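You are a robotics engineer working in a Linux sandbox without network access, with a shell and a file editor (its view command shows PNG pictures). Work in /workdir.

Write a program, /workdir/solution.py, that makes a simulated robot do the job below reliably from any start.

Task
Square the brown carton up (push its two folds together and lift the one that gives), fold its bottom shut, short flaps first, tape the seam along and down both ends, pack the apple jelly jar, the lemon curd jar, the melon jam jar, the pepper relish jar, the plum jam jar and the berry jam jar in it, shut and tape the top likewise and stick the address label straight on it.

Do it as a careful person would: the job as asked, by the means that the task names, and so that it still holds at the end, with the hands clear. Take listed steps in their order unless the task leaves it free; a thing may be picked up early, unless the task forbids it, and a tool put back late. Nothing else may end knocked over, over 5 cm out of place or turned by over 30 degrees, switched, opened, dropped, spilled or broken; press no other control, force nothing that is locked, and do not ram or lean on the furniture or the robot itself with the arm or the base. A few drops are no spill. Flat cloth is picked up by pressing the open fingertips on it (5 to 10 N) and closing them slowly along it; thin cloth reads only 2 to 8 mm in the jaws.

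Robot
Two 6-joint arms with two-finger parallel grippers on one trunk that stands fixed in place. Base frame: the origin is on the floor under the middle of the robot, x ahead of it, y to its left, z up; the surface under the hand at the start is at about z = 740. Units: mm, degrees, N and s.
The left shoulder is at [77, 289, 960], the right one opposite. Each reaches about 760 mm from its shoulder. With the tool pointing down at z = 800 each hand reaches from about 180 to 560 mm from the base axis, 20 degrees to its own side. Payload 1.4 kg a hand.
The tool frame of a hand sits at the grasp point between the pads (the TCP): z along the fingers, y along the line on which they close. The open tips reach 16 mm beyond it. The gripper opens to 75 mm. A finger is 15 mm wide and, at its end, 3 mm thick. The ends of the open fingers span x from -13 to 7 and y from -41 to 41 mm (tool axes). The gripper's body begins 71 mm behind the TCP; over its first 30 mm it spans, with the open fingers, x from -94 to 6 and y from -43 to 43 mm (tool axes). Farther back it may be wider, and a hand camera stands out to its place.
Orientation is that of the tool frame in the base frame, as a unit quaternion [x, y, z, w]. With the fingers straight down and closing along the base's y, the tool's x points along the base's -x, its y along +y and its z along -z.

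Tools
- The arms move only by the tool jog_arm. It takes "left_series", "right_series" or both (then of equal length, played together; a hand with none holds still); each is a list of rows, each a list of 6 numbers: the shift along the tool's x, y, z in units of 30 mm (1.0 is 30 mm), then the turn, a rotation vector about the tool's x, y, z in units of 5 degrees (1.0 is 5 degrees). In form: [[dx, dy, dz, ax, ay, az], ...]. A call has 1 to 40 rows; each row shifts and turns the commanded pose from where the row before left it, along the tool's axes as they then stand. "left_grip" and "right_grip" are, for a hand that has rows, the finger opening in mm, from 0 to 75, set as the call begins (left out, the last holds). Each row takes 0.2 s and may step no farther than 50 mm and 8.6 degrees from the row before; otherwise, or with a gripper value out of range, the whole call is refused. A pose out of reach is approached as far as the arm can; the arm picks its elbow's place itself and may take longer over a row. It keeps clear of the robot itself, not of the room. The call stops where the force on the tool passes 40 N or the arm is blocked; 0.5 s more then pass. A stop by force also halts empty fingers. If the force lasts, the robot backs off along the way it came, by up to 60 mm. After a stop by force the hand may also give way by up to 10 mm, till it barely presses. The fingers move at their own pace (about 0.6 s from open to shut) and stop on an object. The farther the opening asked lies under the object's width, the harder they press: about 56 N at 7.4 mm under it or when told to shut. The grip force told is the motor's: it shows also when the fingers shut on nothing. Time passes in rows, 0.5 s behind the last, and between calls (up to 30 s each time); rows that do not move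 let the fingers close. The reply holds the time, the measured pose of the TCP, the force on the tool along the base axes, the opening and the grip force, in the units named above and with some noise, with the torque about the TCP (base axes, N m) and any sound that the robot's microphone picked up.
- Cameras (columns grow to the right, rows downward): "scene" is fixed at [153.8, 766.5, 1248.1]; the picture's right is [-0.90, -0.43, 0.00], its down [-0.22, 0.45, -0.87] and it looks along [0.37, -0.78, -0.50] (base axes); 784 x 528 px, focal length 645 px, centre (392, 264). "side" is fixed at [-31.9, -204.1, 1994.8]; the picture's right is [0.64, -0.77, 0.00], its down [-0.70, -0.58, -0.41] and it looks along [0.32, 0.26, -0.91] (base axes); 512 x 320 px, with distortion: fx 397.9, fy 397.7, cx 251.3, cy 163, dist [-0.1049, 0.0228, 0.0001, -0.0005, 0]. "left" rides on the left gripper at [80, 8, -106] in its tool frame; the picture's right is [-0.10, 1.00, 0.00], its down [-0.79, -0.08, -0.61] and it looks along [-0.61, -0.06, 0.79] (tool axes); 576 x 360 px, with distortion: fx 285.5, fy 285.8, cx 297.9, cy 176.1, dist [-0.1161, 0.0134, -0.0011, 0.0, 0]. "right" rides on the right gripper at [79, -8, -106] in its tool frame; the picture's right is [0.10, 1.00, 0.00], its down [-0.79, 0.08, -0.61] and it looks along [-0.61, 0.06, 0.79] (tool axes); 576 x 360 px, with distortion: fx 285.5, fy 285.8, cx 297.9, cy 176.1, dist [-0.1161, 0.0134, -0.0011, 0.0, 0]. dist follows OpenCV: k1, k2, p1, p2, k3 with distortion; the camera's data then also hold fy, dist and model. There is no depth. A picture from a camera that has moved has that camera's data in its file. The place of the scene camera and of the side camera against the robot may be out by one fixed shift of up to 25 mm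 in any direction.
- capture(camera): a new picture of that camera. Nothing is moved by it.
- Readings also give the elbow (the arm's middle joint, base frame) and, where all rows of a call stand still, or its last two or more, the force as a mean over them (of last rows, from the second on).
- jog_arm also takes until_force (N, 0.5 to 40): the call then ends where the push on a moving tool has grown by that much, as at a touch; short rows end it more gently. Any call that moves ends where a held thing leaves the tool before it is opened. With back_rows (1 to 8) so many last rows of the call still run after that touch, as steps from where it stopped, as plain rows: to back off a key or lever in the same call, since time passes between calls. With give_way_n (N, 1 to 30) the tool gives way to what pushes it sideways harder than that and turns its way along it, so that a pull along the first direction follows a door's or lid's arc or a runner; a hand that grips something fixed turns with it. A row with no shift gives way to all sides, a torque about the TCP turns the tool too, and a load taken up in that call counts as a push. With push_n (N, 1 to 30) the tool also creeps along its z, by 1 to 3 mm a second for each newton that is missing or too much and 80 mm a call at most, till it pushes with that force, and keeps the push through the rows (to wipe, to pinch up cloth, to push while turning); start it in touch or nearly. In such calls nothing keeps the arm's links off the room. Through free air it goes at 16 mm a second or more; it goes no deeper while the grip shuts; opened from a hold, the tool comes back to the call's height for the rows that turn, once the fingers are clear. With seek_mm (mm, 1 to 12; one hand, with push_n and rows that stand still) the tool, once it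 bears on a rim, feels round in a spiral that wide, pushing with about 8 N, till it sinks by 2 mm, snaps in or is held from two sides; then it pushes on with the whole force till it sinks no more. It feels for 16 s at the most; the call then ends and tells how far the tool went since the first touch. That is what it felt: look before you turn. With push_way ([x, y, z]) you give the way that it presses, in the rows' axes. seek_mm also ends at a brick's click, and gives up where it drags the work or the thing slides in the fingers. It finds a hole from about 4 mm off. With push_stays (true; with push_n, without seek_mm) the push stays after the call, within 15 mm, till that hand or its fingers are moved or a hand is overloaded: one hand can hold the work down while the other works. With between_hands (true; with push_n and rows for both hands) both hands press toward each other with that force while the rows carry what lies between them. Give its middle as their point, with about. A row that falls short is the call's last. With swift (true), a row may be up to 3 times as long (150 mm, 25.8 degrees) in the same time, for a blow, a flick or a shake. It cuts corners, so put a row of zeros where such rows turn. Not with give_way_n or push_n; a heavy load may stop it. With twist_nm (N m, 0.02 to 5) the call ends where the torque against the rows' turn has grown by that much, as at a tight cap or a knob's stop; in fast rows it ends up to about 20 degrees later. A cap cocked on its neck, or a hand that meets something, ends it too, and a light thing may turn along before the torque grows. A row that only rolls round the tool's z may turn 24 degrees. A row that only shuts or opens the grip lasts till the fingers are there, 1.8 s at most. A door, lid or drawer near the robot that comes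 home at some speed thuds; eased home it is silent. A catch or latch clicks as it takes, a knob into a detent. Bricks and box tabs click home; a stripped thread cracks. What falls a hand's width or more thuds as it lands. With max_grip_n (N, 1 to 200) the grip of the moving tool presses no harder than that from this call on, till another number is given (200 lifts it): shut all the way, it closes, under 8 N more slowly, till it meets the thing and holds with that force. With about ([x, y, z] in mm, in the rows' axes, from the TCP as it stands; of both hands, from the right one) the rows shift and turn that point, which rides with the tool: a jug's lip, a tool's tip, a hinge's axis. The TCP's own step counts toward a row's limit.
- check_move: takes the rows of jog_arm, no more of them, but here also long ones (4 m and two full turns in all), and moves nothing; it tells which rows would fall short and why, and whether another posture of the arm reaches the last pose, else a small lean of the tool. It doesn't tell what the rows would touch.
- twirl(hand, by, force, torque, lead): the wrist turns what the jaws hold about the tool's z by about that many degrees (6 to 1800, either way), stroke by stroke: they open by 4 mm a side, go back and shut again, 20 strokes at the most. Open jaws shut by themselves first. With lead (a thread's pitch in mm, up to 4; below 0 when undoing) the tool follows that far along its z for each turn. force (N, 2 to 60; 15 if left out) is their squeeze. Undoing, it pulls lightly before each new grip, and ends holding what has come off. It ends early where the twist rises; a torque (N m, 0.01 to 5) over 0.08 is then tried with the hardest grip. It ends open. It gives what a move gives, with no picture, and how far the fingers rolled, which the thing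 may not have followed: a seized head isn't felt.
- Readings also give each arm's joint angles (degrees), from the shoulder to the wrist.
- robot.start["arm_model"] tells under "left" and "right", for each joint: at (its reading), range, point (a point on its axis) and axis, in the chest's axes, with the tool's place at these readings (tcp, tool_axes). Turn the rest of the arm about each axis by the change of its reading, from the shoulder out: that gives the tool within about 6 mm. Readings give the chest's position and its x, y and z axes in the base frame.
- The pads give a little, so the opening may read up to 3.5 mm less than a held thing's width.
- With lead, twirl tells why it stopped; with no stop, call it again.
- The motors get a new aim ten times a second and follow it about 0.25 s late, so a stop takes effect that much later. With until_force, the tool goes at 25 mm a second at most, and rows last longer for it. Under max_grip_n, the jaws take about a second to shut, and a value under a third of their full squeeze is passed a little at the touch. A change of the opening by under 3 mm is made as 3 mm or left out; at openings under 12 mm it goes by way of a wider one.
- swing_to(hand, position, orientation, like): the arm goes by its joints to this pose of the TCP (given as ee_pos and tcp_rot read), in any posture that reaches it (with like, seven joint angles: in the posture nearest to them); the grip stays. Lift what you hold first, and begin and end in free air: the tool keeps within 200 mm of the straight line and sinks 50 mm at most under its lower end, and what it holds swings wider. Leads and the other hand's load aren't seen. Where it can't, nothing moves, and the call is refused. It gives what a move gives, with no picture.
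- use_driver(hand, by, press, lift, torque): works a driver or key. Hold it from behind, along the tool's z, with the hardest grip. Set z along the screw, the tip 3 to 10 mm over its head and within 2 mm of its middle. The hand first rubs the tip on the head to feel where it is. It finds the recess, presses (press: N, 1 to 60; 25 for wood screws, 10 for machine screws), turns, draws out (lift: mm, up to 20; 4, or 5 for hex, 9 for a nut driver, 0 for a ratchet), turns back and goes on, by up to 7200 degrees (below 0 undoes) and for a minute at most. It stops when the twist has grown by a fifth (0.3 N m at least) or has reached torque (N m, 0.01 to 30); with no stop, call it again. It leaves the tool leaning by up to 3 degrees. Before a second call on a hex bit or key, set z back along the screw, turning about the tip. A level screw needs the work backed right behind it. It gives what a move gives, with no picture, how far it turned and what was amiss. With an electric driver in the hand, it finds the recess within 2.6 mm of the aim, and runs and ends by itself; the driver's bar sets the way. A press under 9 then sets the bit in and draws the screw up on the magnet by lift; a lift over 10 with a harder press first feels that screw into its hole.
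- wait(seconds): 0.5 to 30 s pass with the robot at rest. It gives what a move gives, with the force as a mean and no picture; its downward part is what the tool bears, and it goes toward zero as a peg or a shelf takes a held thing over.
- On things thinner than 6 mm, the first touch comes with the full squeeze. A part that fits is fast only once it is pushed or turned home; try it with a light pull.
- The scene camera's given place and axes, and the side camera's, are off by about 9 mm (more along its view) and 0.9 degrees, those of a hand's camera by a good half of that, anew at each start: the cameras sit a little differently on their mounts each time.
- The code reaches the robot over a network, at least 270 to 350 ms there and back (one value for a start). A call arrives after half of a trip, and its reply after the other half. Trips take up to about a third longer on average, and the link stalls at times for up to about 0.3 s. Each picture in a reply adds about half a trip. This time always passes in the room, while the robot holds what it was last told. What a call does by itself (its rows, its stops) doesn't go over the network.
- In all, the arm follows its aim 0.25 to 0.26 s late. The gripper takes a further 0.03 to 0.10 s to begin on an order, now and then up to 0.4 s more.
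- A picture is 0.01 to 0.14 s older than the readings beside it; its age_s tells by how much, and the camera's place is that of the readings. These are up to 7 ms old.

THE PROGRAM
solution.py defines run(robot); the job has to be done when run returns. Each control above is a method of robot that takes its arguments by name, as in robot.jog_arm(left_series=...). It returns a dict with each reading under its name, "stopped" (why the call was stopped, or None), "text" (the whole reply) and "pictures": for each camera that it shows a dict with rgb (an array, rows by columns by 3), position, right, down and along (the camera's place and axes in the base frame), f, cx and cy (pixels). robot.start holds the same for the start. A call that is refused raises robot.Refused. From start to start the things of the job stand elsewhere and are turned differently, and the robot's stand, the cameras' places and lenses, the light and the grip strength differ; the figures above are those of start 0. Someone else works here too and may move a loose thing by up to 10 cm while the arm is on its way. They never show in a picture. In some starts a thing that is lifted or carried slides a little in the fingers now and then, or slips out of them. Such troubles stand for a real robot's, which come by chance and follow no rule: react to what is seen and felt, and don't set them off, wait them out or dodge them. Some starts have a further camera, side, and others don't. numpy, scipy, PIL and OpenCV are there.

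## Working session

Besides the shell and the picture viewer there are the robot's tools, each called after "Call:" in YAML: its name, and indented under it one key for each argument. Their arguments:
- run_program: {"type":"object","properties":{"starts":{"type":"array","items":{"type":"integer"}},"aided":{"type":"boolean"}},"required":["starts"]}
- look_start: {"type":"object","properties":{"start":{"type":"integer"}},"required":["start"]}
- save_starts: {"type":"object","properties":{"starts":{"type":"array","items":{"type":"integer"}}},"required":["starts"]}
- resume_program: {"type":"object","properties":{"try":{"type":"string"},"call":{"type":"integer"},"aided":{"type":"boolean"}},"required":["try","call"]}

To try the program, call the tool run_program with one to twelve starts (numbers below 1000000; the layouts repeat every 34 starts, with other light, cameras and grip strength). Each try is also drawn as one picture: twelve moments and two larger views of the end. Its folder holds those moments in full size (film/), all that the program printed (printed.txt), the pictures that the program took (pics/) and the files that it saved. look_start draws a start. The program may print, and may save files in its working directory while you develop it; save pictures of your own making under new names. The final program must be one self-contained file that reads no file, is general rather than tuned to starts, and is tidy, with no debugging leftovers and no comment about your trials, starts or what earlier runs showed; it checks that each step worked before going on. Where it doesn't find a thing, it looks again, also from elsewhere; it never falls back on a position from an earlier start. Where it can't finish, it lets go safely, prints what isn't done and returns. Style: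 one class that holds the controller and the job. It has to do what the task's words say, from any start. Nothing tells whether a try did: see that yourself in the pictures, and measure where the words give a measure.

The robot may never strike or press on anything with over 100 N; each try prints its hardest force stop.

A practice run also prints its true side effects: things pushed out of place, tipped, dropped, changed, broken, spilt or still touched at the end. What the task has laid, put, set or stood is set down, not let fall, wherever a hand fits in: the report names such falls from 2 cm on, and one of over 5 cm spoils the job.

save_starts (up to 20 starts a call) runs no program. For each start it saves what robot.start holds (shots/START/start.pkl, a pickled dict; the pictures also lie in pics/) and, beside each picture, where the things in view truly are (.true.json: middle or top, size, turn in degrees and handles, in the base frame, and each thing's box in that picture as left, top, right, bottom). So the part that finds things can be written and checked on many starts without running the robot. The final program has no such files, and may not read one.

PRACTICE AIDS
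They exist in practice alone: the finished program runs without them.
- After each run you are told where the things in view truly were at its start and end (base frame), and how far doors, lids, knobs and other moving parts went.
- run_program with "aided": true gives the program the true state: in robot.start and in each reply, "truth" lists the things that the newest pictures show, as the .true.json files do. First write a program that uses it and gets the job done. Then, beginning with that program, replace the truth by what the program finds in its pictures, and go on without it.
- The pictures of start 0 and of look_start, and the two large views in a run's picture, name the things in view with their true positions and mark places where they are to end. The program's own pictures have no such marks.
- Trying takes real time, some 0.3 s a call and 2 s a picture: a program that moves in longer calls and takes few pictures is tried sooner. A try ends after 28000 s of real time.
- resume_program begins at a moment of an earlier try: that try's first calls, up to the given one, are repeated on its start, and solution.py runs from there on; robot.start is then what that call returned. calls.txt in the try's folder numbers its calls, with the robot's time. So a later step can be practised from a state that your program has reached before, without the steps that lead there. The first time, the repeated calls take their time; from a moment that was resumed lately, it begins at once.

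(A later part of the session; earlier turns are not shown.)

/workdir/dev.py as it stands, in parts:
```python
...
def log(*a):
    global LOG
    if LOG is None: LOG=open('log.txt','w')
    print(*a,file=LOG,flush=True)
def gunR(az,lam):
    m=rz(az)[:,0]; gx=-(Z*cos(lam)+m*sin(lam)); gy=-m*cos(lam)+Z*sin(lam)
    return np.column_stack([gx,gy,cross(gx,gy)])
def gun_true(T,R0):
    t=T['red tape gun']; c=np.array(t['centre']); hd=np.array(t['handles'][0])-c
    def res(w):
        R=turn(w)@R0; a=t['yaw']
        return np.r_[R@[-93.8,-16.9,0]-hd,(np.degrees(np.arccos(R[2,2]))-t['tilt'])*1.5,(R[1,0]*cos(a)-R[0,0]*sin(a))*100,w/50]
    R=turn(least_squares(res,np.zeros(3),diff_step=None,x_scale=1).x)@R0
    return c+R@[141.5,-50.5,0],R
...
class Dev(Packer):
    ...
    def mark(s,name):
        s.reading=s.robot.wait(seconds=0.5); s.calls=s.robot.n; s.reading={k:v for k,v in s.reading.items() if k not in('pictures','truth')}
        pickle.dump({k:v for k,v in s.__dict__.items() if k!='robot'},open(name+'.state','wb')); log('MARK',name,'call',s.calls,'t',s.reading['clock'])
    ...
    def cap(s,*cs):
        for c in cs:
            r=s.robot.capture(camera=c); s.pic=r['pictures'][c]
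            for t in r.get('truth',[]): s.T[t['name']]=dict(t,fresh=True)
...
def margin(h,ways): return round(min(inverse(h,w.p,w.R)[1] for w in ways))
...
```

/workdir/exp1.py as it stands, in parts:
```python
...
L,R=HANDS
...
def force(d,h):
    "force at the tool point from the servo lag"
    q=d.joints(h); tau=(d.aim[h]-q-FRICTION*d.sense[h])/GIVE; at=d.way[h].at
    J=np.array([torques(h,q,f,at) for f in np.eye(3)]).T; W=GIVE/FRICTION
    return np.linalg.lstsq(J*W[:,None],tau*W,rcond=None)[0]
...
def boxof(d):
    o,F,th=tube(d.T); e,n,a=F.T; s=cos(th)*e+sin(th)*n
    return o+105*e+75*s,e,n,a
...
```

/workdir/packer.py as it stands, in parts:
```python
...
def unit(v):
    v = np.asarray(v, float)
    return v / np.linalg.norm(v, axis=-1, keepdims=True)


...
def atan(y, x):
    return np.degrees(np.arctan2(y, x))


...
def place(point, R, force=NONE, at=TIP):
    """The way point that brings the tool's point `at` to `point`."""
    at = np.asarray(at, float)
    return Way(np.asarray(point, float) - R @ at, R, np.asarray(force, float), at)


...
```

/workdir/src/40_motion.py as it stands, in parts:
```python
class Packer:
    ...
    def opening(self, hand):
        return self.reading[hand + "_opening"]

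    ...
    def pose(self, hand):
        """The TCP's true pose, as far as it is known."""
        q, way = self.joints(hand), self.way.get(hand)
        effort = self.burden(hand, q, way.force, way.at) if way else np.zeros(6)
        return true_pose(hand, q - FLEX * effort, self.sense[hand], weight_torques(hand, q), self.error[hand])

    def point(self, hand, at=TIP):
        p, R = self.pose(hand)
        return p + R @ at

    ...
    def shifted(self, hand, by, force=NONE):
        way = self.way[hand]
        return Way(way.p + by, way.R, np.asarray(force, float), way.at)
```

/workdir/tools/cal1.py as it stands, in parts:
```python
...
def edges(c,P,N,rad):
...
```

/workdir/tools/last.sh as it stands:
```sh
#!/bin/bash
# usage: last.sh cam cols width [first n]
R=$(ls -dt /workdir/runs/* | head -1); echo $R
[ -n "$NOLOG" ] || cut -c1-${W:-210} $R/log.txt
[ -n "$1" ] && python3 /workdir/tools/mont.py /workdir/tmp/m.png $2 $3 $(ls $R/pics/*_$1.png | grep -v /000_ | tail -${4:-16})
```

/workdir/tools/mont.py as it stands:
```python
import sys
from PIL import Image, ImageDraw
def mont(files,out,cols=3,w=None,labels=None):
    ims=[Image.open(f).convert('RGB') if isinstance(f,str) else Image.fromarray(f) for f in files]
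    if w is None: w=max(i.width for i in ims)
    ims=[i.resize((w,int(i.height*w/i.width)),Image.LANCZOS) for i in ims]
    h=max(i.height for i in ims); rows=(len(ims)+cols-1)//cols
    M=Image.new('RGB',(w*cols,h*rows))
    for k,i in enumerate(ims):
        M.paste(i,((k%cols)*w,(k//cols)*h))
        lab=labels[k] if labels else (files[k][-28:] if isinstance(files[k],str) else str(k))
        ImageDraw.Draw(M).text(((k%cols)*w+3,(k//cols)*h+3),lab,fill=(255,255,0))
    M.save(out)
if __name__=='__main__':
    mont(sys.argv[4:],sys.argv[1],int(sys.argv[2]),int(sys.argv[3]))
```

View /workdir/tmp/m.png

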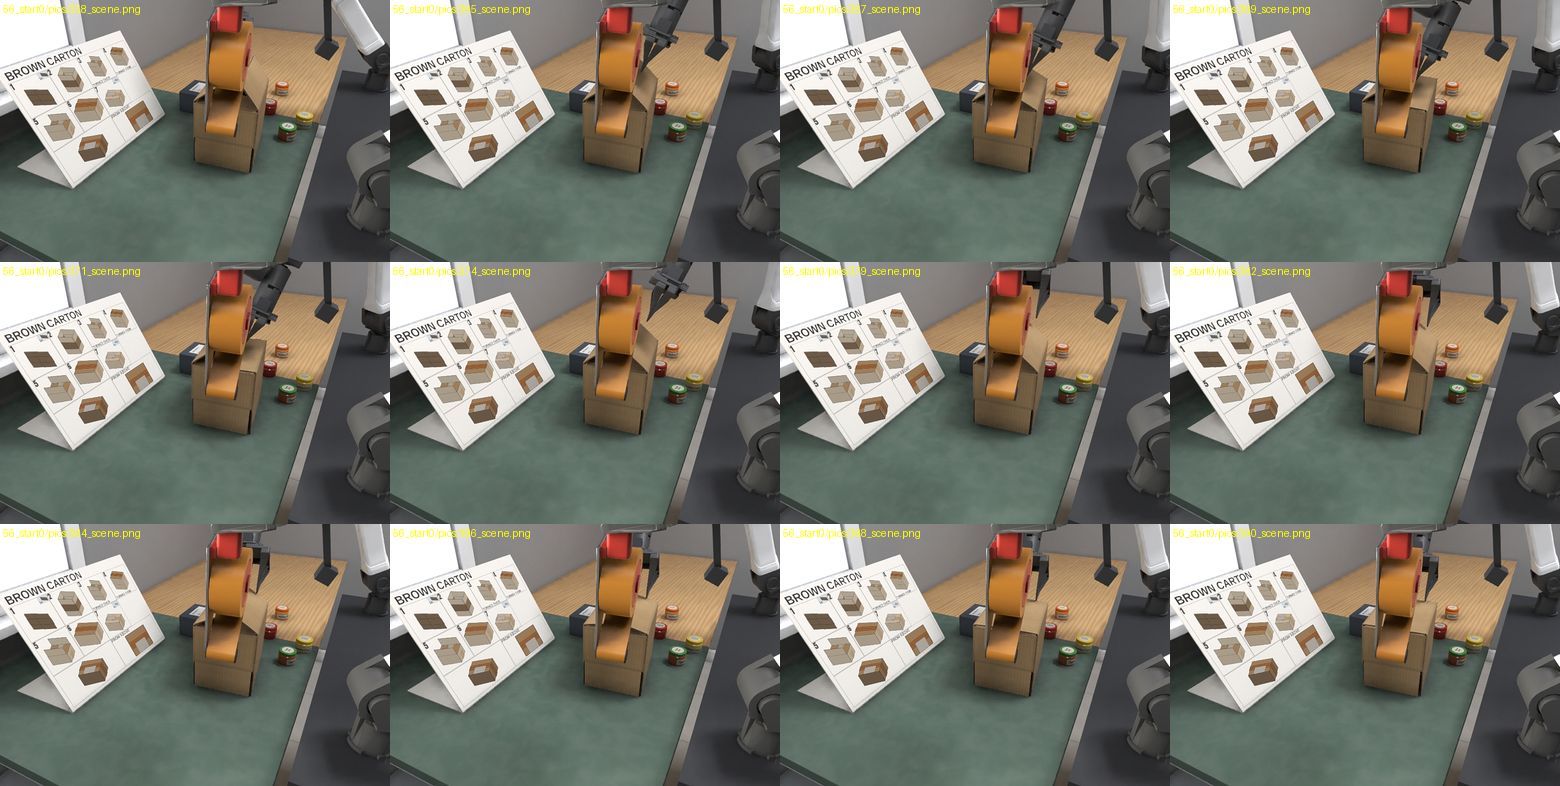

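```bash
cd /workdir; cat >> exp1.py <<'EOF'
def gunway(d,h,p,az,lam,F=NONE): return place(p,gunR(az,lam)@d.gunR.T,F,d.roller)
def gunlog(d,h,c,e,n,a):
    p,O=d.pose(h); t=d.T.get('red tape gun'); r=d.point(h,d.roller)-c; s=f'      roller {np.array([-r@e,r@n,r@a])} F {force(d,h)}'
    if t and t['fresh']:
        q,G=gun_true(d.T,O@d.gunR); r=q-c; s+=f' true {np.array([-r@e,r@n,r@a])} lam {atan(G[:,0]@e,-G[:,0]@a):.0f} side {G[:,0]@n*57:.0f} op {d.opening(h)}'
    log(s)
EOF
cat > solution.py <<'EOF'
import sys; sys.path.insert(0,'/workdir')
from exp1 import *
@safe
def run(robot):
    d=Dev(robot,'056_start0/straddle'); c,e,n,a=boxof(d); az=atan(-e[1],-e[0])
    def at(s,h,lam,F=NONE): return gunway(d,L,c-e*s+a*h,az,lam,F)
    def see(t,cams=('scene',)): d.see(t,cams); gunlog(d,L,c,e,n,a)
    log([margin(L,[at(s,66,20)]) for s in(-100,20,100)])
    d.go(L,at(150,110,20),at(25,90,20),exact=True); see('above',('scene','side','left'))
    d.go(L,at(25,66,20,-a*6),step=5); see('down',('scene','left'))
    for s in (45,70,95):
        d.go(L,at(s,66,20,-a*6-e*1),step=5); see(s,('scene','left'))
    d.mark('end')
    d.go(L,at(112,62,35,-a*4+e*2),at(119,50,50,e*4),step=4); see('edge')
    for h in (30,10,-10): d.go(L,at(119,h,60,e*4),step=5); see(h)
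    d.go(L,at(150,-10,60),step=5); see('off',('scene','side','left'))
    d.go(L,at(200,40,40),step=5); see('away',('scene','side','left'))
EOF
```

```text
(no output)
```

Call:
resume_program:
  try: "056_start0"
  call: 333
  aided: true

```text
start 0: the program ran to its end; ended at 632 s after 35 calls; force stops 0; side effects: parcel back bottom is still touched; parcel front bottom is still touched; parcel gun is still touched; picture: runs/057_start0/film.png
truly, at the start (base frame, mm): brown carton middle [380.0, 230.0, 742.0], turned -90.0 degrees; apple jelly jar middle [265.0, -85.0, 761.0], turned -99.0 degrees; brown carton inside top [335.0, 230.0, 818.0], turned -90.0 degrees; lemon curd jar middle [234.0, -181.0, 761.0], turned -174.0 degrees; melon jam jar middle [347.0, -85.0, 761.0], turned -81.0 degrees; pepper relish jar middle [356.0, -225.0, 761.0], turned -9.0 degrees; plum jam jar middle [450.0, -66.0, 761.0], turned -143.0 degrees; berry jam jar middle [552.0, 11.0, 761.0], turned 52.0 degrees; address label middle [550.0, -160.0, 815.0], turned -90.0 degrees; brown carton back bottom flap middle [291.0, 80.0, 751.0], turned to 0.0 degrees (shut 90.0, open 0.0); brown carton back wall middle [380.0, 80.0, 751.0], turned to 178.0 degrees (shut 90.0, open 0.0); brown carton right bottom flap middle [295.0, 50.0, 744.0], turned to -0.0 degrees (shut 90.0, open 0.0); brown carton right wall middle [380.0, 50.0, 744.0], turned to 2.0 degrees (shut 90.0, open 0.0); brown carton front bottom flap middle [291.0, 230.0, 742.0], turned to 0.0 degrees (shut 90.0, open 0.0); brown carton back top flap middle [469.0, 80.0, 751.0], turned to 0.0 degrees (shut 90.0, open 0.0); brown carton left bottom flap middle [295.0, 260.0, 748.0],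 turned to 0.0 degrees (shut 90.0, open 0.0)
truly, at the end (base frame, mm): brown carton middle [327.0, 20.0, 866.0], turned -81.0 degrees; apple jelly jar middle [265.0, -85.0, 761.0], turned -99.0 degrees; brown carton inside top [403.0, 32.0, 911.0], turned -81.0 degrees; lemon curd jar middle [234.0, -181.0, 761.0], turned -174.0 degrees; melon jam jar middle [355.0, -401.0, 761.0], turned -136.0 degrees; pepper relish jar middle [356.0, -225.0, 761.0], turned -9.0 degrees; plum jam jar middle [454.0, -405.0, 761.0], turned 171.0 degrees; berry jam jar middle [556.0, -376.0, 761.0], turned 9.0 degrees; address label middle [550.0, -159.0, 815.0], turned -90.0 degrees; brown carton right bottom flap middle [415.0, -39.0, 913.0], turned to 90.0 degrees (shut 90.0, open 0.0); brown carton right wall middle [420.0, -77.0, 866.0], turned to 87.4 degrees (shut 90.0, open 0.0); red tape gun middle [355.0, 263.0, 1057.0], turned -78.0 degrees; brown carton back bottom flap middle [442.0, 31.0, 917.0], turned to 90.3 degrees (shut 90.0, open 0.0); brown carton front bottom flap middle [364.0, 26.0, 917.0], turned to 90.3 degrees (shut 90.0, open 0.0); brown carton back wall middle [479.0, 37.0, 866.0], turned to 92.6 degrees (shut 90.0, open 0.0); brown carton right top flap middle [420.0, -76.0, 781.0], turned to 0.9 degrees (shut 90.0, open 0.0)
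truly, parts that move: brown carton back bottom flap turns from 90 (shut) to 0 (open) degrees: 0 at the start, 0 to 90.3 on the way, 90.3 at the end; brown carton back wall turns from 90 (shut) to 0 (open) degrees: 178 at the start, 92.6 to 178 on the way, 92.6 at the end; brown carton right bottom flap turns from 90 (shut) to 0 (open) degrees: -0 at the start, -0 to 90 on the way, 90 at the end; brown carton right wall turns from 90 (shut) to 0 (open) degrees: 2 at the start, 2 to 87.4 on the way, 87.4 at the end; brown carton front bottom flap turns from 90 (shut) to 0 (open) degrees: 0 at the start, 0 to 90.3 on the way, 90.3 at the end; brown carton back top flap turns from 90 (shut) to 0 (open) degrees: 0 at the start, 0 to 0 on the way, 0 at the end; brown carton left bottom flap turns from 90 (shut) to 0 (open) degrees: 0 at the start, 0 to 90 on the way, 90 at the end; brown carton right top flap turns from 90 (shut) to 0 (open) degrees: 0.9 at the start, 0.9 to 0.9 on the way, 0.9 at the end
```

```bash
cd /workdir; W=200 tools/last.sh scene 4 390 12
```

```text
/workdir/runs/057_start0
resumed 056_start0/straddle drift [array([ 0. , -0.2,  0. ]), array([-0.1,  0.1, -0.2])]
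[29, 38, 48]
T above root=[327.0, 19.0, 866.0] yaw=-81.0 tilt=90 bbf=90 bw=93 fbf=90 rbf=90 rtf=1 rw=87
      roller [20.8  2.6 96.7] F [-0.4  0.   4.4] true [  8.   -0.4 110.3] lam 21 side 2 op 21.8
T down root=[327.0, 19.0, 866.0] yaw=-81.0 tilt=90 bbf=90 bw=93 fbf=90 rbf=90 rtf=1 rw=87
      roller [46.1 -7.2 56.4] F [ 0.5 -0.6 -1.4] true [ 39.2 -12.   64.7] lam 15 side -0 op 21.8
   !! 343  ['heard: rip']
T 45 root=[327.0, 19.0, 866.0] yaw=-81.0 tilt=90 bbf=90 bw=93 fbf=90 rbf=90 rtf=1 rw=87
      roller [61.  -3.2 57. ] F [-0.2  0.5 -1.3] true [ 55.8 -10.   64.6] lam 16 side -0 op 21.8
   !! 346  ['heard: rip']
T 70 root=[327.0, 19.0, 866.0] yaw=-81.0 tilt=90 bbf=90 bw=93 fbf=90 rbf=90 rtf=1 rw=87
      roller [86.6 -3.6 57.4] F [-0.1  0.3 -1.7] true [ 83.6 -10.6  64.8] lam 15 side -0 op 21.8
   !! 349  ['heard: rip']
T 95 root=[327.0, 19.0, 866.0] yaw=-81.0 tilt=90 bbf=90 bw=93 fbf=90 rbf=90 rtf=1 rw=87
      roller [153.5 -32.1  24.9] F [ 0.8 -0.4  1.8] true [149.4 -39.7  30.2] lam 8 side -5 op 21.8
MARK end call 352 t 602.5
T edge root=[327.0, 19.0, 866.0] yaw=-81.0 tilt=90 bbf=90 bw=93 fbf=90 rbf=90 rtf=1 rw=87
      roller [ 92.6 -17.4  67.2] F [-4.   4.1  6.9] true [ 78.7 -23.6  90.1] lam 55 side -2 op 21.8
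T 30 root=[327.0, 19.0, 866.0] yaw=-81.0 tilt=90 bbf=90 bw=93 fbf=90 rbf=90 rtf=1 rw=87
      roller [ 94.7 -18.3  46. ] F [-3.1  4.1  4.7] true [ 83.  -23.1  66.5] lam 65 side -4 op 21.8
T 10 root=[327.0, 19.0, 866.0] yaw=-81.0 tilt=90 bbf=90 bw=93 fbf=90 rbf=90 rtf=1 rw=87
      roller [ 88.5 -15.2  45.8] F [-0.9  1.8  1. ] true [ 77.2 -19.4  66.1] lam 67 side -3 op 21.8
T -10 root=[327.0, 19.0, 866.0] yaw=-81.0 tilt=90 bbf=90 bw=93 fbf=90 lbf=90 rbf=90 rtf=1 rw=87
      roller [ 82.6 -10.4  44.8] F [-0.7  1.6 -1.3] true [ 70.3 -14.9  68.3] lam 70 side -3 op 21.8
   !! 361  ['heard: rip']
T off root=[327.0, 20.0, 866.0] yaw=-81.0 tilt=90 bbf=90 bw=93 fbf=90 ftf=-1 lbf=90 rbf=90 rtf=1 rw=87
      roller [153.   11.6   0.7] F [-2.4  1.9  3.7] true [146.9  14.2  18.7] lam 59 side 2 op 21.8
T away root=[327.0, 20.0, 866.0] yaw=-81.0 tilt=90 bbf=90 bw=93 fbf=90 rbf=90 rtf=1 rw=87
      roller [202.9   2.4  40.3] F [-1.2  0.6  4.4] true [190.5  -3.8  50.2] lam 39 side 2 op 21.8
```

View /workdir/tmp/m.png

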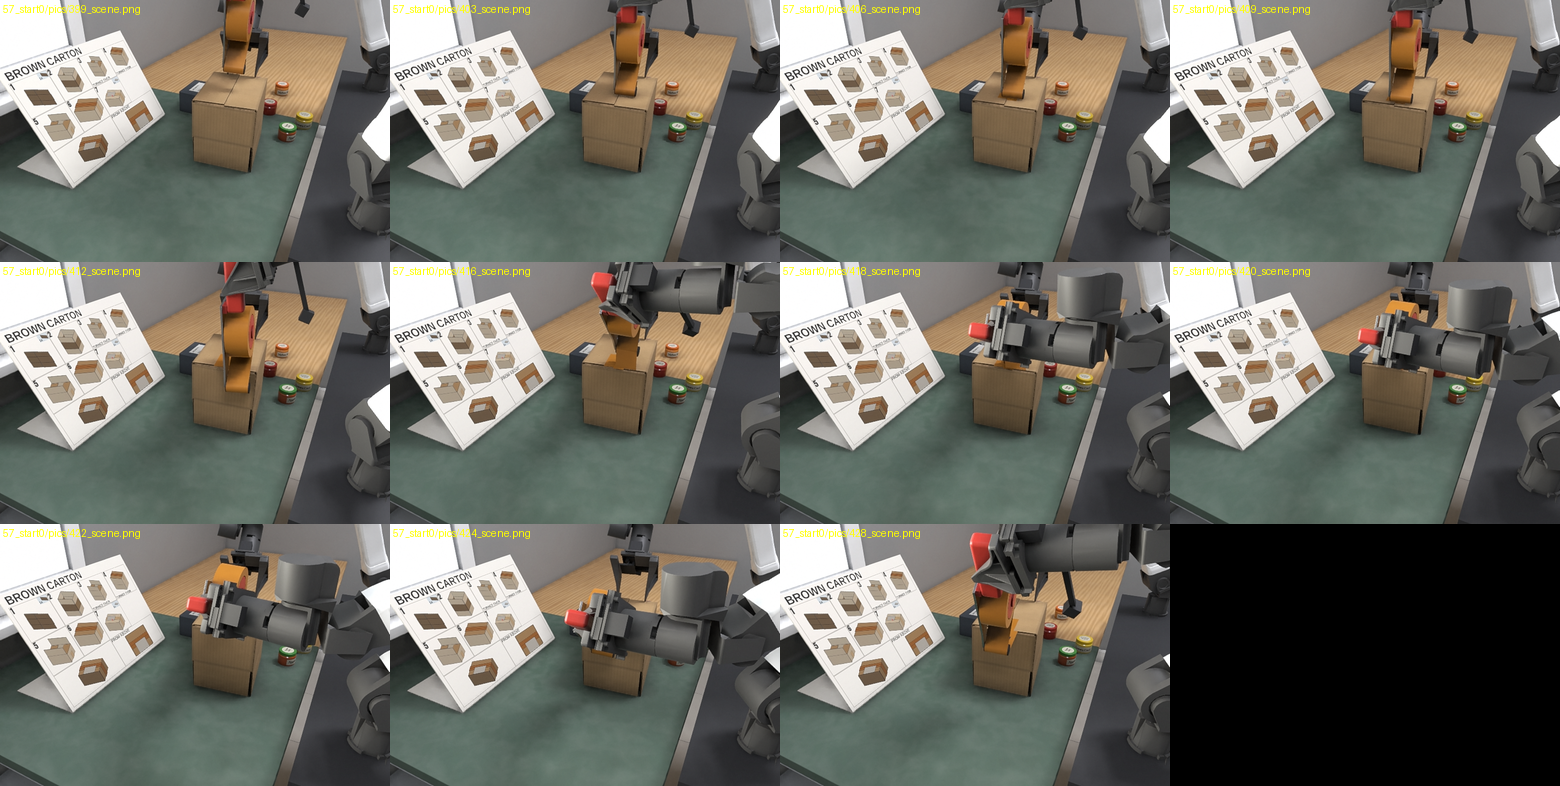

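```bash
cd /workdir; ls runs/057_start0/pics | grep -v json | tr '\n' ' '; cat > tools/crop.py <<'EOF'
import sys,cv2,numpy as np
# crop.py out cols scale  file:x0,y0,x1,y1 ...
out,cols,sc=sys.argv[1],int(sys.argv[2]),float(sys.argv[3]); ims=[]; box=None
for a in sys.argv[4:]:
    f,*b=a.split(':'); box=[int(v) for v in b[0].split(',')] if b else box
    im=cv2.imread(f); im=im[box[1]:box[3],box[0]:box[2]] if box else im
    im=cv2.resize(im,None,fx=sc,fy=sc,interpolation=cv2.INTER_CUBIC); cv2.putText(im,f.split('/')[-1][:-4],(2,12),0,.4,(0,255,255)); ims.append(im)
h=max(i.shape[0] for i in ims); w=max(i.shape[1] for i in ims); M=np.zeros((h*-(-len(ims)//cols),w*cols,3),np.uint8)
for k,i in enumerate(ims): M[k//cols*h:k//cols*h+i.shape[0],k%cols*w:k%cols*w+i.shape[1]]=i
cv2.imwrite(out,M)
EOF
P=runs/057_start0/pics; python3 tools/crop.py tmp/m.png 4 2 $P/412_scene.png:370,90,550,300 $P/416_scene.png $P/428_scene.png $(ls $P/*_side.png | tail -1):160,40,340,250 ; python3 tools/mont.py tmp/m2.png 3 500 $(ls $P/*_left.png | tail -6)
```

```text
399_scene.png 400_side.png 401_left.png 403_scene.png 404_left.png 406_scene.png 407_left.png 409_scene.png 410_left.png 412_scene.png 413_left.png 416_scene.png 418_scene.png 420_scene.png 422_scene.png 424_scene.png 425_side.png 426_left.png 428_scene.png 429_side.png 430_left.png 
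```

View /workdir/tmp/m.png

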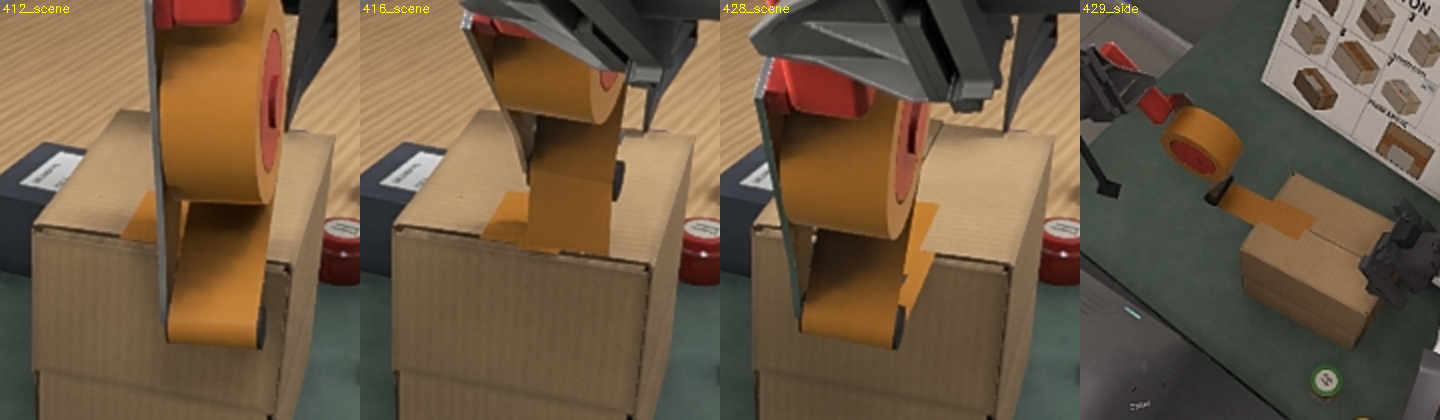

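View /workdir/tmp/m2.png

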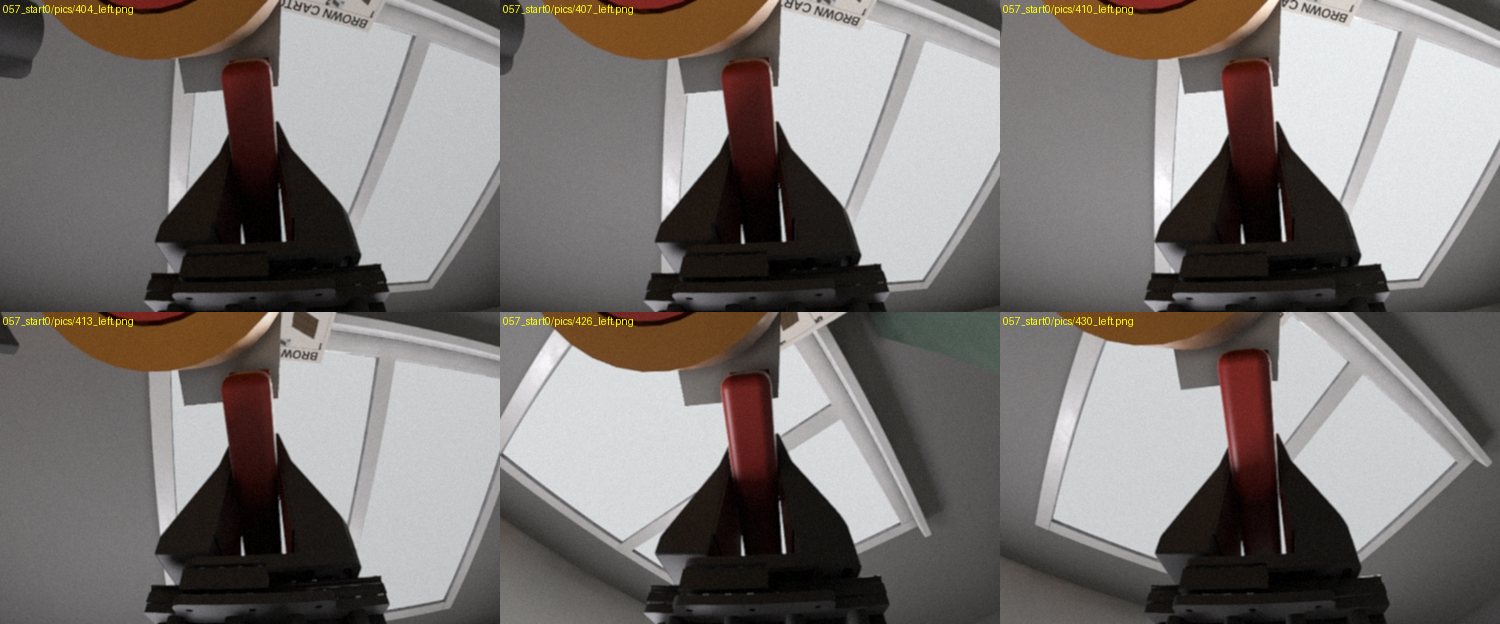

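```bash
cd /workdir; P=runs/057_start0/pics; python3 tools/crop.py tmp/m.png 3 5 $P/429_side.png:215,115,315,205 $P/425_side.png; python3 tools/crop.py tmp/m2.png 2 4 $P/428_scene.png:10,80,210,230  $P/428_scene.png:80,180,280,330
```

```text
(no output)
```

View /workdir/tmp/m.png

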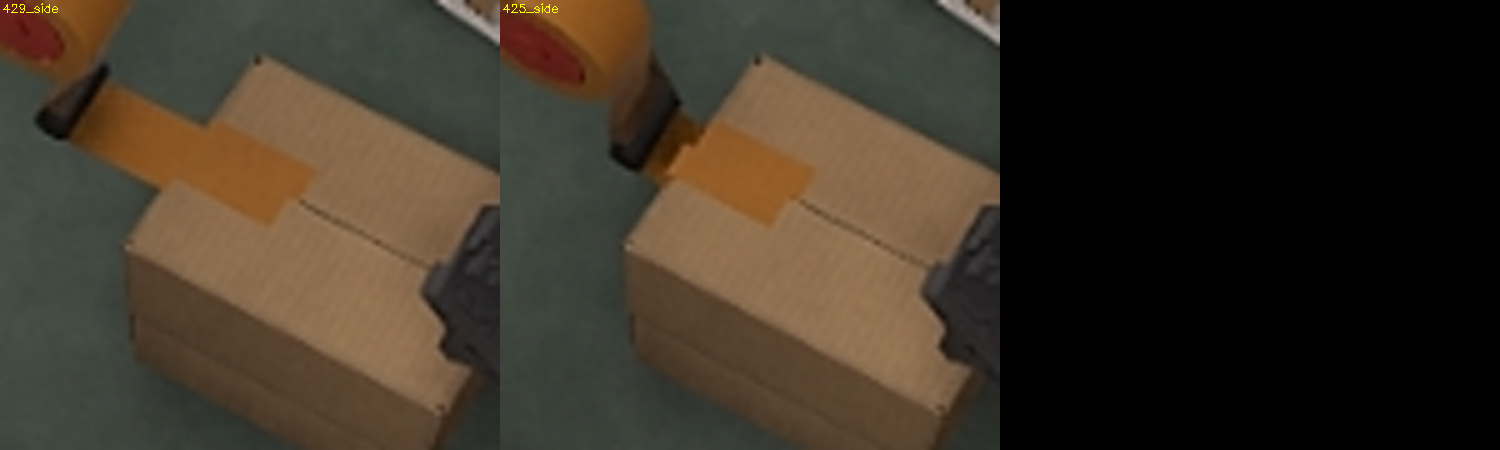

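View /workdir/tmp/m2.png

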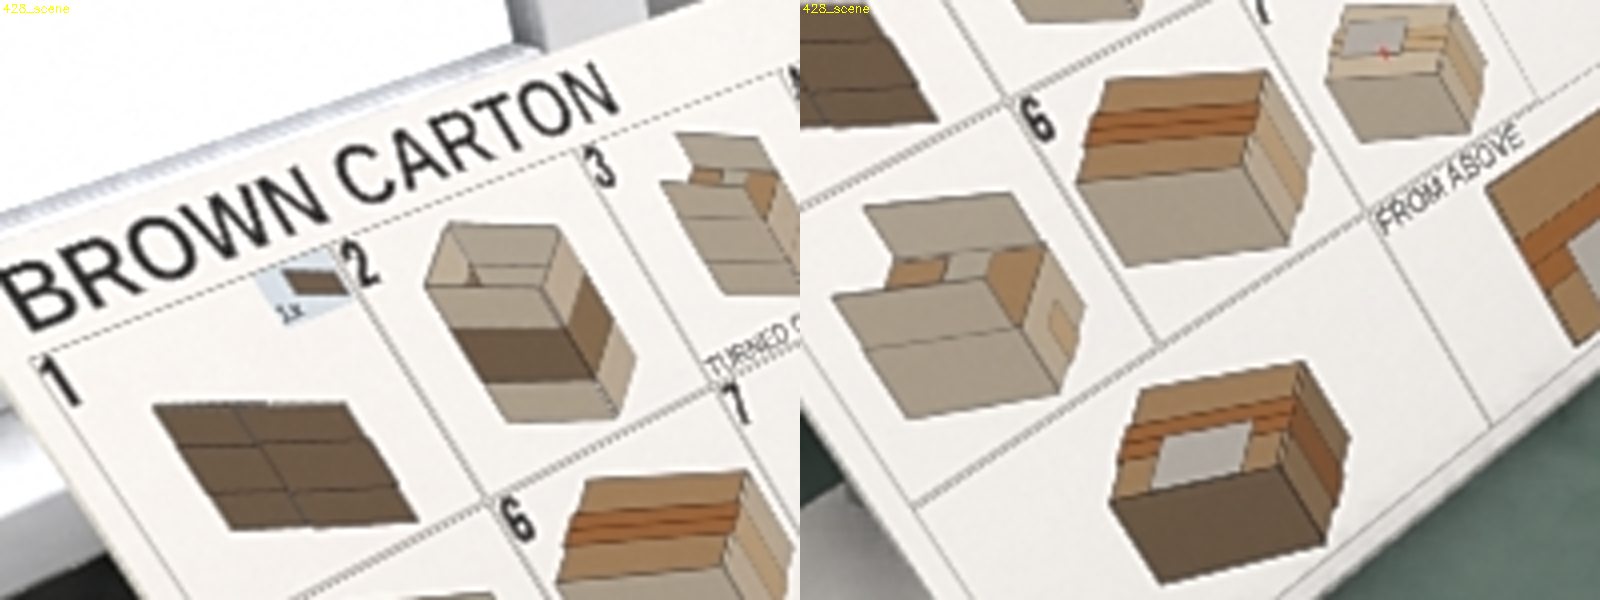

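```bash
cd /workdir
cat > solution.py <<'EOF'
import sys; sys.path.insert(0,'/workdir')
from exp1 import *
@safe
def run(robot):
    d=Dev(robot,'057_start0/end'); c,e,n,a=boxof(d); az=atan(-e[1],-e[0]); off=vec(0,0,0)-e*10+n*4-a*14
    def at(s,h,lam,F=NONE): return gunway(d,L,c-e*s+a*h+off,az,lam,F)
    def see(t,cams=('scene',)): d.see(t,cams); gunlog(d,L,c,e,n,a)
    d.go(L,at(150,55,25),at(135,45,50),step=6,exact=True); see('out',('scene','side'))
    d.go(L,at(120,40,50,e*1.5),step=3); see('wall')
    d.go(L,at(120,40,50,e*3),step=3); see('wall3')
    for h in (25,10,0): d.go(L,at(120,h,50,e*3),step=4); see(h)
    d.mark('low')
    for lam in (40,30,20,10,0): d.go(L,at(120,0,lam,e*3),step=4); see(('lam',lam))
    d.go(L,at(135,0,0),at(170,0,0),at(200,100,10),step=5); see('away',('scene','side'))
    d.go(R,d.shifted(R,[0,0,0]),d.shifted(R,[0,-20,60]),step=5); see('R up',('scene','side'))
EOF
```

```text
(no output)
```

Call:
resume_program:
  try: "057_start0"
  call: 352
  aided: true

```text
start 0: the program ran to its end; ended at 661 s after 32 calls; force stops 0; side effects: parcel gun is still touched; picture: runs/058_start0/film.png
truly, at the start (base frame, mm): brown carton middle [380.0, 230.0, 742.0], turned -90.0 degrees; apple jelly jar middle [265.0, -85.0, 761.0], turned -99.0 degrees; brown carton inside top [335.0, 230.0, 818.0], turned -90.0 degrees; lemon curd jar middle [234.0, -181.0, 761.0], turned -174.0 degrees; melon jam jar middle [347.0, -85.0, 761.0], turned -81.0 degrees; pepper relish jar middle [356.0, -225.0, 761.0], turned -9.0 degrees; plum jam jar middle [450.0, -66.0, 761.0], turned -143.0 degrees; berry jam jar middle [552.0, 11.0, 761.0], turned 52.0 degrees; address label middle [550.0, -160.0, 815.0], turned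 -90.0 degrees; brown carton back bottom flap middle [291.0, 80.0, 751.0], turned to 0.0 degrees (shut 90.0, open 0.0); brown carton back wall middle [380.0, 80.0, 751.0], turned to 178.0 degrees (shut 90.0, open 0.0); brown carton right bottom flap middle [295.0, 50.0, 744.0], turned to -0.0 degrees (shut 90.0, open 0.0); brown carton right wall middle [380.0, 50.0, 744.0], turned to 2.0 degrees (shut 90.0, open 0.0); brown carton front bottom flap middle [291.0, 230.0, 742.0], turned to 0.0 degrees (shut 90.0, open 0.0); brown carton back top flap middle [469.0, 80.0, 751.0], turned to 0.0 degrees (shut 90.0, open 0.0); brown carton left bottom flap middle [295.0, 260.0, 748.0], turned to 0.0 degrees (shut 90.0, open 0.0)
truly, at the end (base frame, mm): brown carton middle [327.0, 20.0, 866.0], turned -81.0 degrees; apple jelly jar middle [265.0, -85.0, 761.0], turned -99.0 degrees; brown carton inside top [403.0, 32.0, 911.0], turned -81.0 degrees; lemon curd jar middle [234.0, -181.0, 761.0], turned -174.0 degrees; melon jam jar middle [355.0, -401.0, 761.0], turned -136.0 degrees; pepper relish jar middle [356.0, -225.0, 761.0], turned -9.0 degrees; plum jam jar middle [454.0, -405.0, 761.0], turned 171.0 degrees; berry jam jar middle [556.0, -376.0, 761.0], turned 9.0 degrees; address label middle [550.0, -159.0, 815.0], turned -90.0 degrees; brown carton right bottom flap middle [416.0, -39.0, 913.0], turned to 90.0 degrees (shut 90.0, open 0.0); red tape gun middle [368.0, 199.0, 1118.0], turned -68.0 degrees; brown carton right wall middle [420.0, -77.0, 866.0], turned to 87.4 degrees (shut 90.0, open 0.0); brown carton front bottom flap middle [365.0, 26.0, 917.0], turned to 90.3 degrees (shut 90.0, open 0.0); brown carton back bottom flap middle [442.0, 31.0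, 917.0], turned to 90.3 degrees (shut 90.0, open 0.0); brown carton back wall middle [480.0, 37.0, 866.0], turned to 92.6 degrees (shut 90.0, open 0.0); brown carton left bottom flap middle [391.0, 96.0, 913.0], turned to 90.0 degrees (shut 90.0, open 0.0)
truly, parts that move: brown carton back bottom flap turns from 90 (shut) to 0 (open) degrees: 0 at the start, 0 to 90.3 on the way, 90.3 at the end; brown carton back wall turns from 90 (shut) to 0 (open) degrees: 178 at the start, 92.6 to 178 on the way, 92.6 at the end; brown carton right bottom flap turns from 90 (shut) to 0 (open) degrees: -0 at the start, -0 to 90 on the way, 90 at the end; brown carton right wall turns from 90 (shut) to 0 (open) degrees: 2 at the start, 2 to 87.4 on the way, 87.4 at the end; brown carton front bottom flap turns from 90 (shut) to 0 (open) degrees: 0 at the start, 0 to 90.3 on the way, 90.3 at the end; brown carton back top flap turns from 90 (shut) to 0 (open) degrees: 0 at the start, 0 to 0 on the way, 0 at the end; brown carton left bottom flap turns from 90 (shut) to 0 (open) degrees: 0 at the start, 0 to 90 on the way, 90 at the end; brown carton right top flap turns from 90 (shut) to 0 (open) degrees: 0.9 at the start, 0.9 to 0.9 on the way, 0.9 at the end
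```

```bash
cd /workdir; W=200 tools/last.sh | sed 's/root=.*tilt=90//'; R=$(ls -dt runs/* | head -1); python3 tools/crop.py tmp/m.png 7 1.2 $(ls $R/pics/*_scene.png | sed 's/$/:370,90,550,350/')
```

```text
/workdir/runs/058_start0
resumed 057_start0/end drift [array([ 0. , -0.2,  0. ]), array([0., 0., 0.])]
T out  bbf=90 bw=93 fbf=90 rbf=90 rtf=1 rw=87
      roller [144.5   3.   29.1] F [-0.9  1.1  4.2] true [136.3   4.   50.9] lam 50 side 2 op 21.8
T wall  bbf=90 bw=93 fbf=90 rbf=90 rtf=1 rw=87
      roller [126.2   6.2  38. ] F [ 0.7 -1.3  2.5] true [117.2   5.8  58. ] lam 51 side 2 op 21.8
T wall3  bbf=90 bw=93 fbf=90 rbf=90 rtf=1 rw=87
      roller [127.4   7.8  36.9] F [-0.5 -1.9  3.5] true [116.1   5.8  59.7] lam 51 side 2 op 21.8
T 25  bbf=90 bw=93 fbf=90 rbf=90 rtf=1 rw=87
      roller [125.8  20.4  38. ] F [ 0.4 -3.1  1.3] true [116.   20.3  59.4] lam 51 side 4 op 21.8
T 10  bbf=90 bw=93 fbf=90 rbf=90 rtf=1 rw=87
      roller [117.8  29.2  41. ] F [-1.4 -1.5  0.7] true [107.2  28.8  63.5] lam 54 side 5 op 21.8
T 0  bbf=90 bw=93 fbf=90 rbf=90 rtf=1 rw=87
      roller [118.   36.1  41.1] F [ 0.5 -3.1 -1.1] true [107.4  34.8  64.5] lam 54 side 6 op 21.8
MARK low call 368 t 627.2
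T ('lam', 40)  bbf=90 bw=93 fbf=90 rbf=90 rtf=1 rw=87
      roller [86.2 16.8 40.5] F [-1.8  1.6  1.7] true [72.8 14.9 67.2] lam 49 side 3 op 21.8
T ('lam', 30)  bbf=90 bw=93 fbf=90 rbf=90 rtf=1 rw=87
      roller [74.5 20.9 39.7] F [-1.5  1.4  2.2] true [58.6 19.4 66.3] lam 41 side 4 op 21.8
T ('lam', 20)  bbf=90 bw=93 fbf=90 rbf=90 rtf=1 rw=87
      roller [60.8 26.2 39.9] F [-2.3  1.3  2.6] true [40.4 25.  66.8] lam 34 side 6 op 21.8
T ('lam', 10)  bbf=90 bw=93 fbf=90 rbf=90 rtf=1 rw=87
      roller [47.6 30.9 41.7] F [-0.7  0.1  0.3] true [23.7 32.1 67.6] lam 28 side 7 op 21.8
   !! 377  ['heard: snap']
T ('lam', 0)  bbf=90 bw=93 fbf=90 rbf=90 rtf=1 rw=87
      roller [36.1 37.6 43.3] F [-0.4 -0.5 -1.7] true [10.9 38.1 67.1] lam 20 side 9 op 21.8
T away  bbf=90 bw=93 fbf=90 rbf=90 rtf=1 rw=87
      roller [209.1   4.8  89.2] F [ 0.3 -0.3  3.1] true [195.9   0.7 104.2] lam 11 side 3 op 21.8
T R up  bbf=90 bw=93 fbf=90 lbf=90 rbf=90 rw=87
      roller [208.7   4.6  90. ] F [ 0.5 -0.3  2.9] true [195.4   0.8 105.1] lam 11 side 3 op 21.8
```

View /workdir/tmp/m.png

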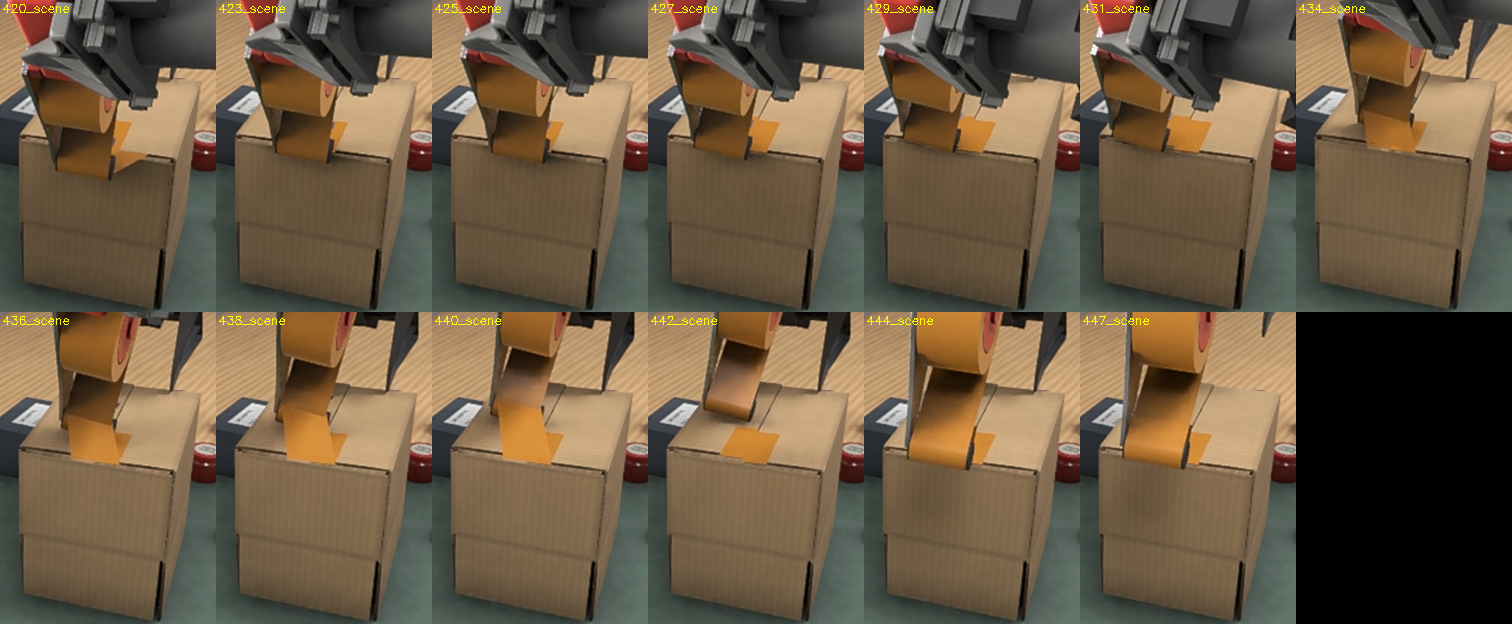

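```bash
cd /workdir
cat >> exp1.py <<'EOF'
def gunfix(d,h):
    "aided: take the true grasp"
    d.cap('scene'); p,O=d.pose(h); q,G=gun_true(d.T,O@d.gunR); w=d.way[h]; d.roller=O.T@(q-p); d.gunR=O.T@G; d.way[h]=w._replace(at=d.roller)
def lean_on(d,h,way,tries=1,step=4):
    "go to a way point and take the depth along its force from where the hand is"
    d.go(h,way,step=step)
    for _ in range(tries):
        u=unit(way.force); dep=(d.point(h,way.at)-way.p-way.R@way.at)@u; way=way._replace(p=way.p+u*dep); d.go(h,way,step=step)
    return way
EOF
cat > solution.py <<'EOF'
import sys; sys.path.insert(0,'/workdir')
from exp1 import *
@safe
def run(robot):
    d=Dev(robot,'057_start0/end'); c,e,n,a=boxof(d); az=atan(-e[1],-e[0])
    def at(s,h,lam,F=NONE): return gunway(d,L,c-e*s+a*h,az,lam,F)
    def see(t,cams=('scene',)): d.see(t,cams); gunlog(d,L,c,e,n,a)
    d.go(L,at(150,45,25),at(150,25,50),step=6,exact=True); gunfix(d,L); see('out')
    d.go(L,at(135,32,50),step=4,exact=True); gunfix(d,L); see('near'); d.mark('near')
    for s in (124,120,116,112): d.go(L,at(s,32,50),step=3); see(s)
    d.go(L,at(112,15,50),step=3); see('down')
    d.go(L,at(135,15,50),step=3); see('off'); 
    for f in (1,2,3.5):
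        d.go(L,at(120,35,50),at(120,35,50,e*f),step=4); see(('F',f)); d.go(L,at(120,10,50,e*f),step=4); see(('F',f)); d.go(L,at(135,10,50),step=4); see('off')
    d.mark('low')
    for lam in (35,20,5,-10): d.go(L,at(135,10,lam),step=4); see(('lam',lam))
    for s in (160,185,210,240): d.go(L,at(s,10,10),step=4); see(('s',s))
EOF
```

```text
(no output)
```

Call:
resume_program:
  try: "057_start0"
  call: 352
  aided: true

```text
start 0: the program ran to its end; ended at 699 s after 58 calls; force stops 0; side effects: parcel back bottom is still touched; parcel front bottom is still touched; parcel gun is still touched; parcel gun does not stay where it was left; picture: runs/059_start0/film.png
truly, at the start (base frame, mm): brown carton middle [380.0, 230.0, 742.0], turned -90.0 degrees; apple jelly jar middle [265.0, -85.0, 761.0], turned -99.0 degrees; brown carton inside top [335.0, 230.0, 818.0], turned -90.0 degrees; lemon curd jar middle [234.0, -181.0, 761.0], turned -174.0 degrees; melon jam jar middle [347.0, -85.0, 761.0], turned -81.0 degrees; pepper relish jar middle [356.0, -225.0, 761.0], turned -9.0 degrees; plum jam jar middle [450.0, -66.0, 761.0], turned -143.0 degrees; berry jam jar middle [552.0, 11.0, 761.0], turned 52.0 degrees; address label middle [550.0, -160.0, 815.0], turned -90.0 degrees; brown carton back bottom flap middle [291.0, 80.0, 751.0], turned to 0.0 degrees (shut 90.0, open 0.0); brown carton back wall middle [380.0, 80.0, 751.0], turned to 178.0 degrees (shut 90.0, open 0.0); brown carton right bottom flap middle [295.0, 50.0, 744.0], turned to -0.0 degrees (shut 90.0, open 0.0); brown carton right wall middle [380.0, 50.0, 744.0], turned to 2.0 degrees (shut 90.0, open 0.0); brown carton front bottom flap middle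 [291.0, 230.0, 742.0], turned to 0.0 degrees (shut 90.0, open 0.0); brown carton back top flap middle [469.0, 80.0, 751.0], turned to 0.0 degrees (shut 90.0, open 0.0); brown carton left bottom flap middle [295.0, 260.0, 748.0], turned to 0.0 degrees (shut 90.0, open 0.0)
truly, at the end (base frame, mm): brown carton middle [327.0, 20.0, 866.0], turned -81.0 degrees; apple jelly jar middle [265.0, -85.0, 761.0], turned -99.0 degrees; brown carton inside top [403.0, 32.0, 911.0], turned -81.0 degrees; lemon curd jar middle [234.0, -181.0, 761.0], turned -174.0 degrees; melon jam jar middle [355.0, -401.0, 761.0], turned -136.0 degrees; pepper relish jar middle [356.0, -225.0, 761.0], turned -9.0 degrees; plum jam jar middle [454.0, -405.0, 761.0], turned 171.0 degrees; berry jam jar middle [556.0, -376.0, 761.0], turned 9.0 degrees; address label middle [550.0, -159.0, 815.0], turned -90.0 degrees; brown carton right bottom flap middle [416.0, -39.0, 913.0], turned to 90.0 degrees (shut 90.0, open 0.0); brown carton right wall middle [420.0, -77.0, 866.0], turned to 87.4 degrees (shut 90.0, open 0.0); red tape gun middle [365.0, 244.0, 1034.0], turned -75.0 degrees; brown carton back bottom flap middle [442.0, 32.0, 917.0], turned to 90.3 degrees (shut 90.0, open 0.0); brown carton front bottom flap middle [365.0, 26.0, 917.0], turned to 90.3 degrees (shut 90.0, open 0.0); brown carton back wall middle [480.0, 38.0, 866.0], turned to 92.6 degrees (shut 90.0, open 0.0); brown carton right top flap middle [420.0, -76.0, 781.0], turned to 0.8 degrees (shut 90.0, open 0.0)
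truly, parts that move: brown carton back bottom flap turns from 90 (shut) to 0 (open) degrees: 0 at the start, 0 to 90.3 on the way, 90.3 at the end; brown carton back wall turns from 90 (shut) to 0 (open) degrees: 178 at the start, 92.6 to 178 on the way, 92.6 at the end; brown carton right bottom flap turns from 90 (shut) to 0 (open) degrees: -0 at the start, -0 to 90 on the way, 90 at the end; brown carton right wall turns from 90 (shut) to 0 (open) degrees: 2 at the start, 2 to 87.4 on the way, 87.4 at the end; brown carton front bottom flap turns from 90 (shut) to 0 (open) degrees: 0 at the start, 0 to 90.3 on the way, 90.3 at the end; brown carton back top flap turns from 90 (shut) to 0 (open) degrees: 0 at the start, 0 to 0 on the way, 0 at the end; brown carton left bottom flap turns from 90 (shut) to 0 (open) degrees: 0 at the start, 0 to 90 on the way, 90 at the end; brown carton right top flap turns from 90 (shut) to 0 (open) degrees: 0.9 at the start, 0.8 to 0.9 on the way, 0.8 at the end
```

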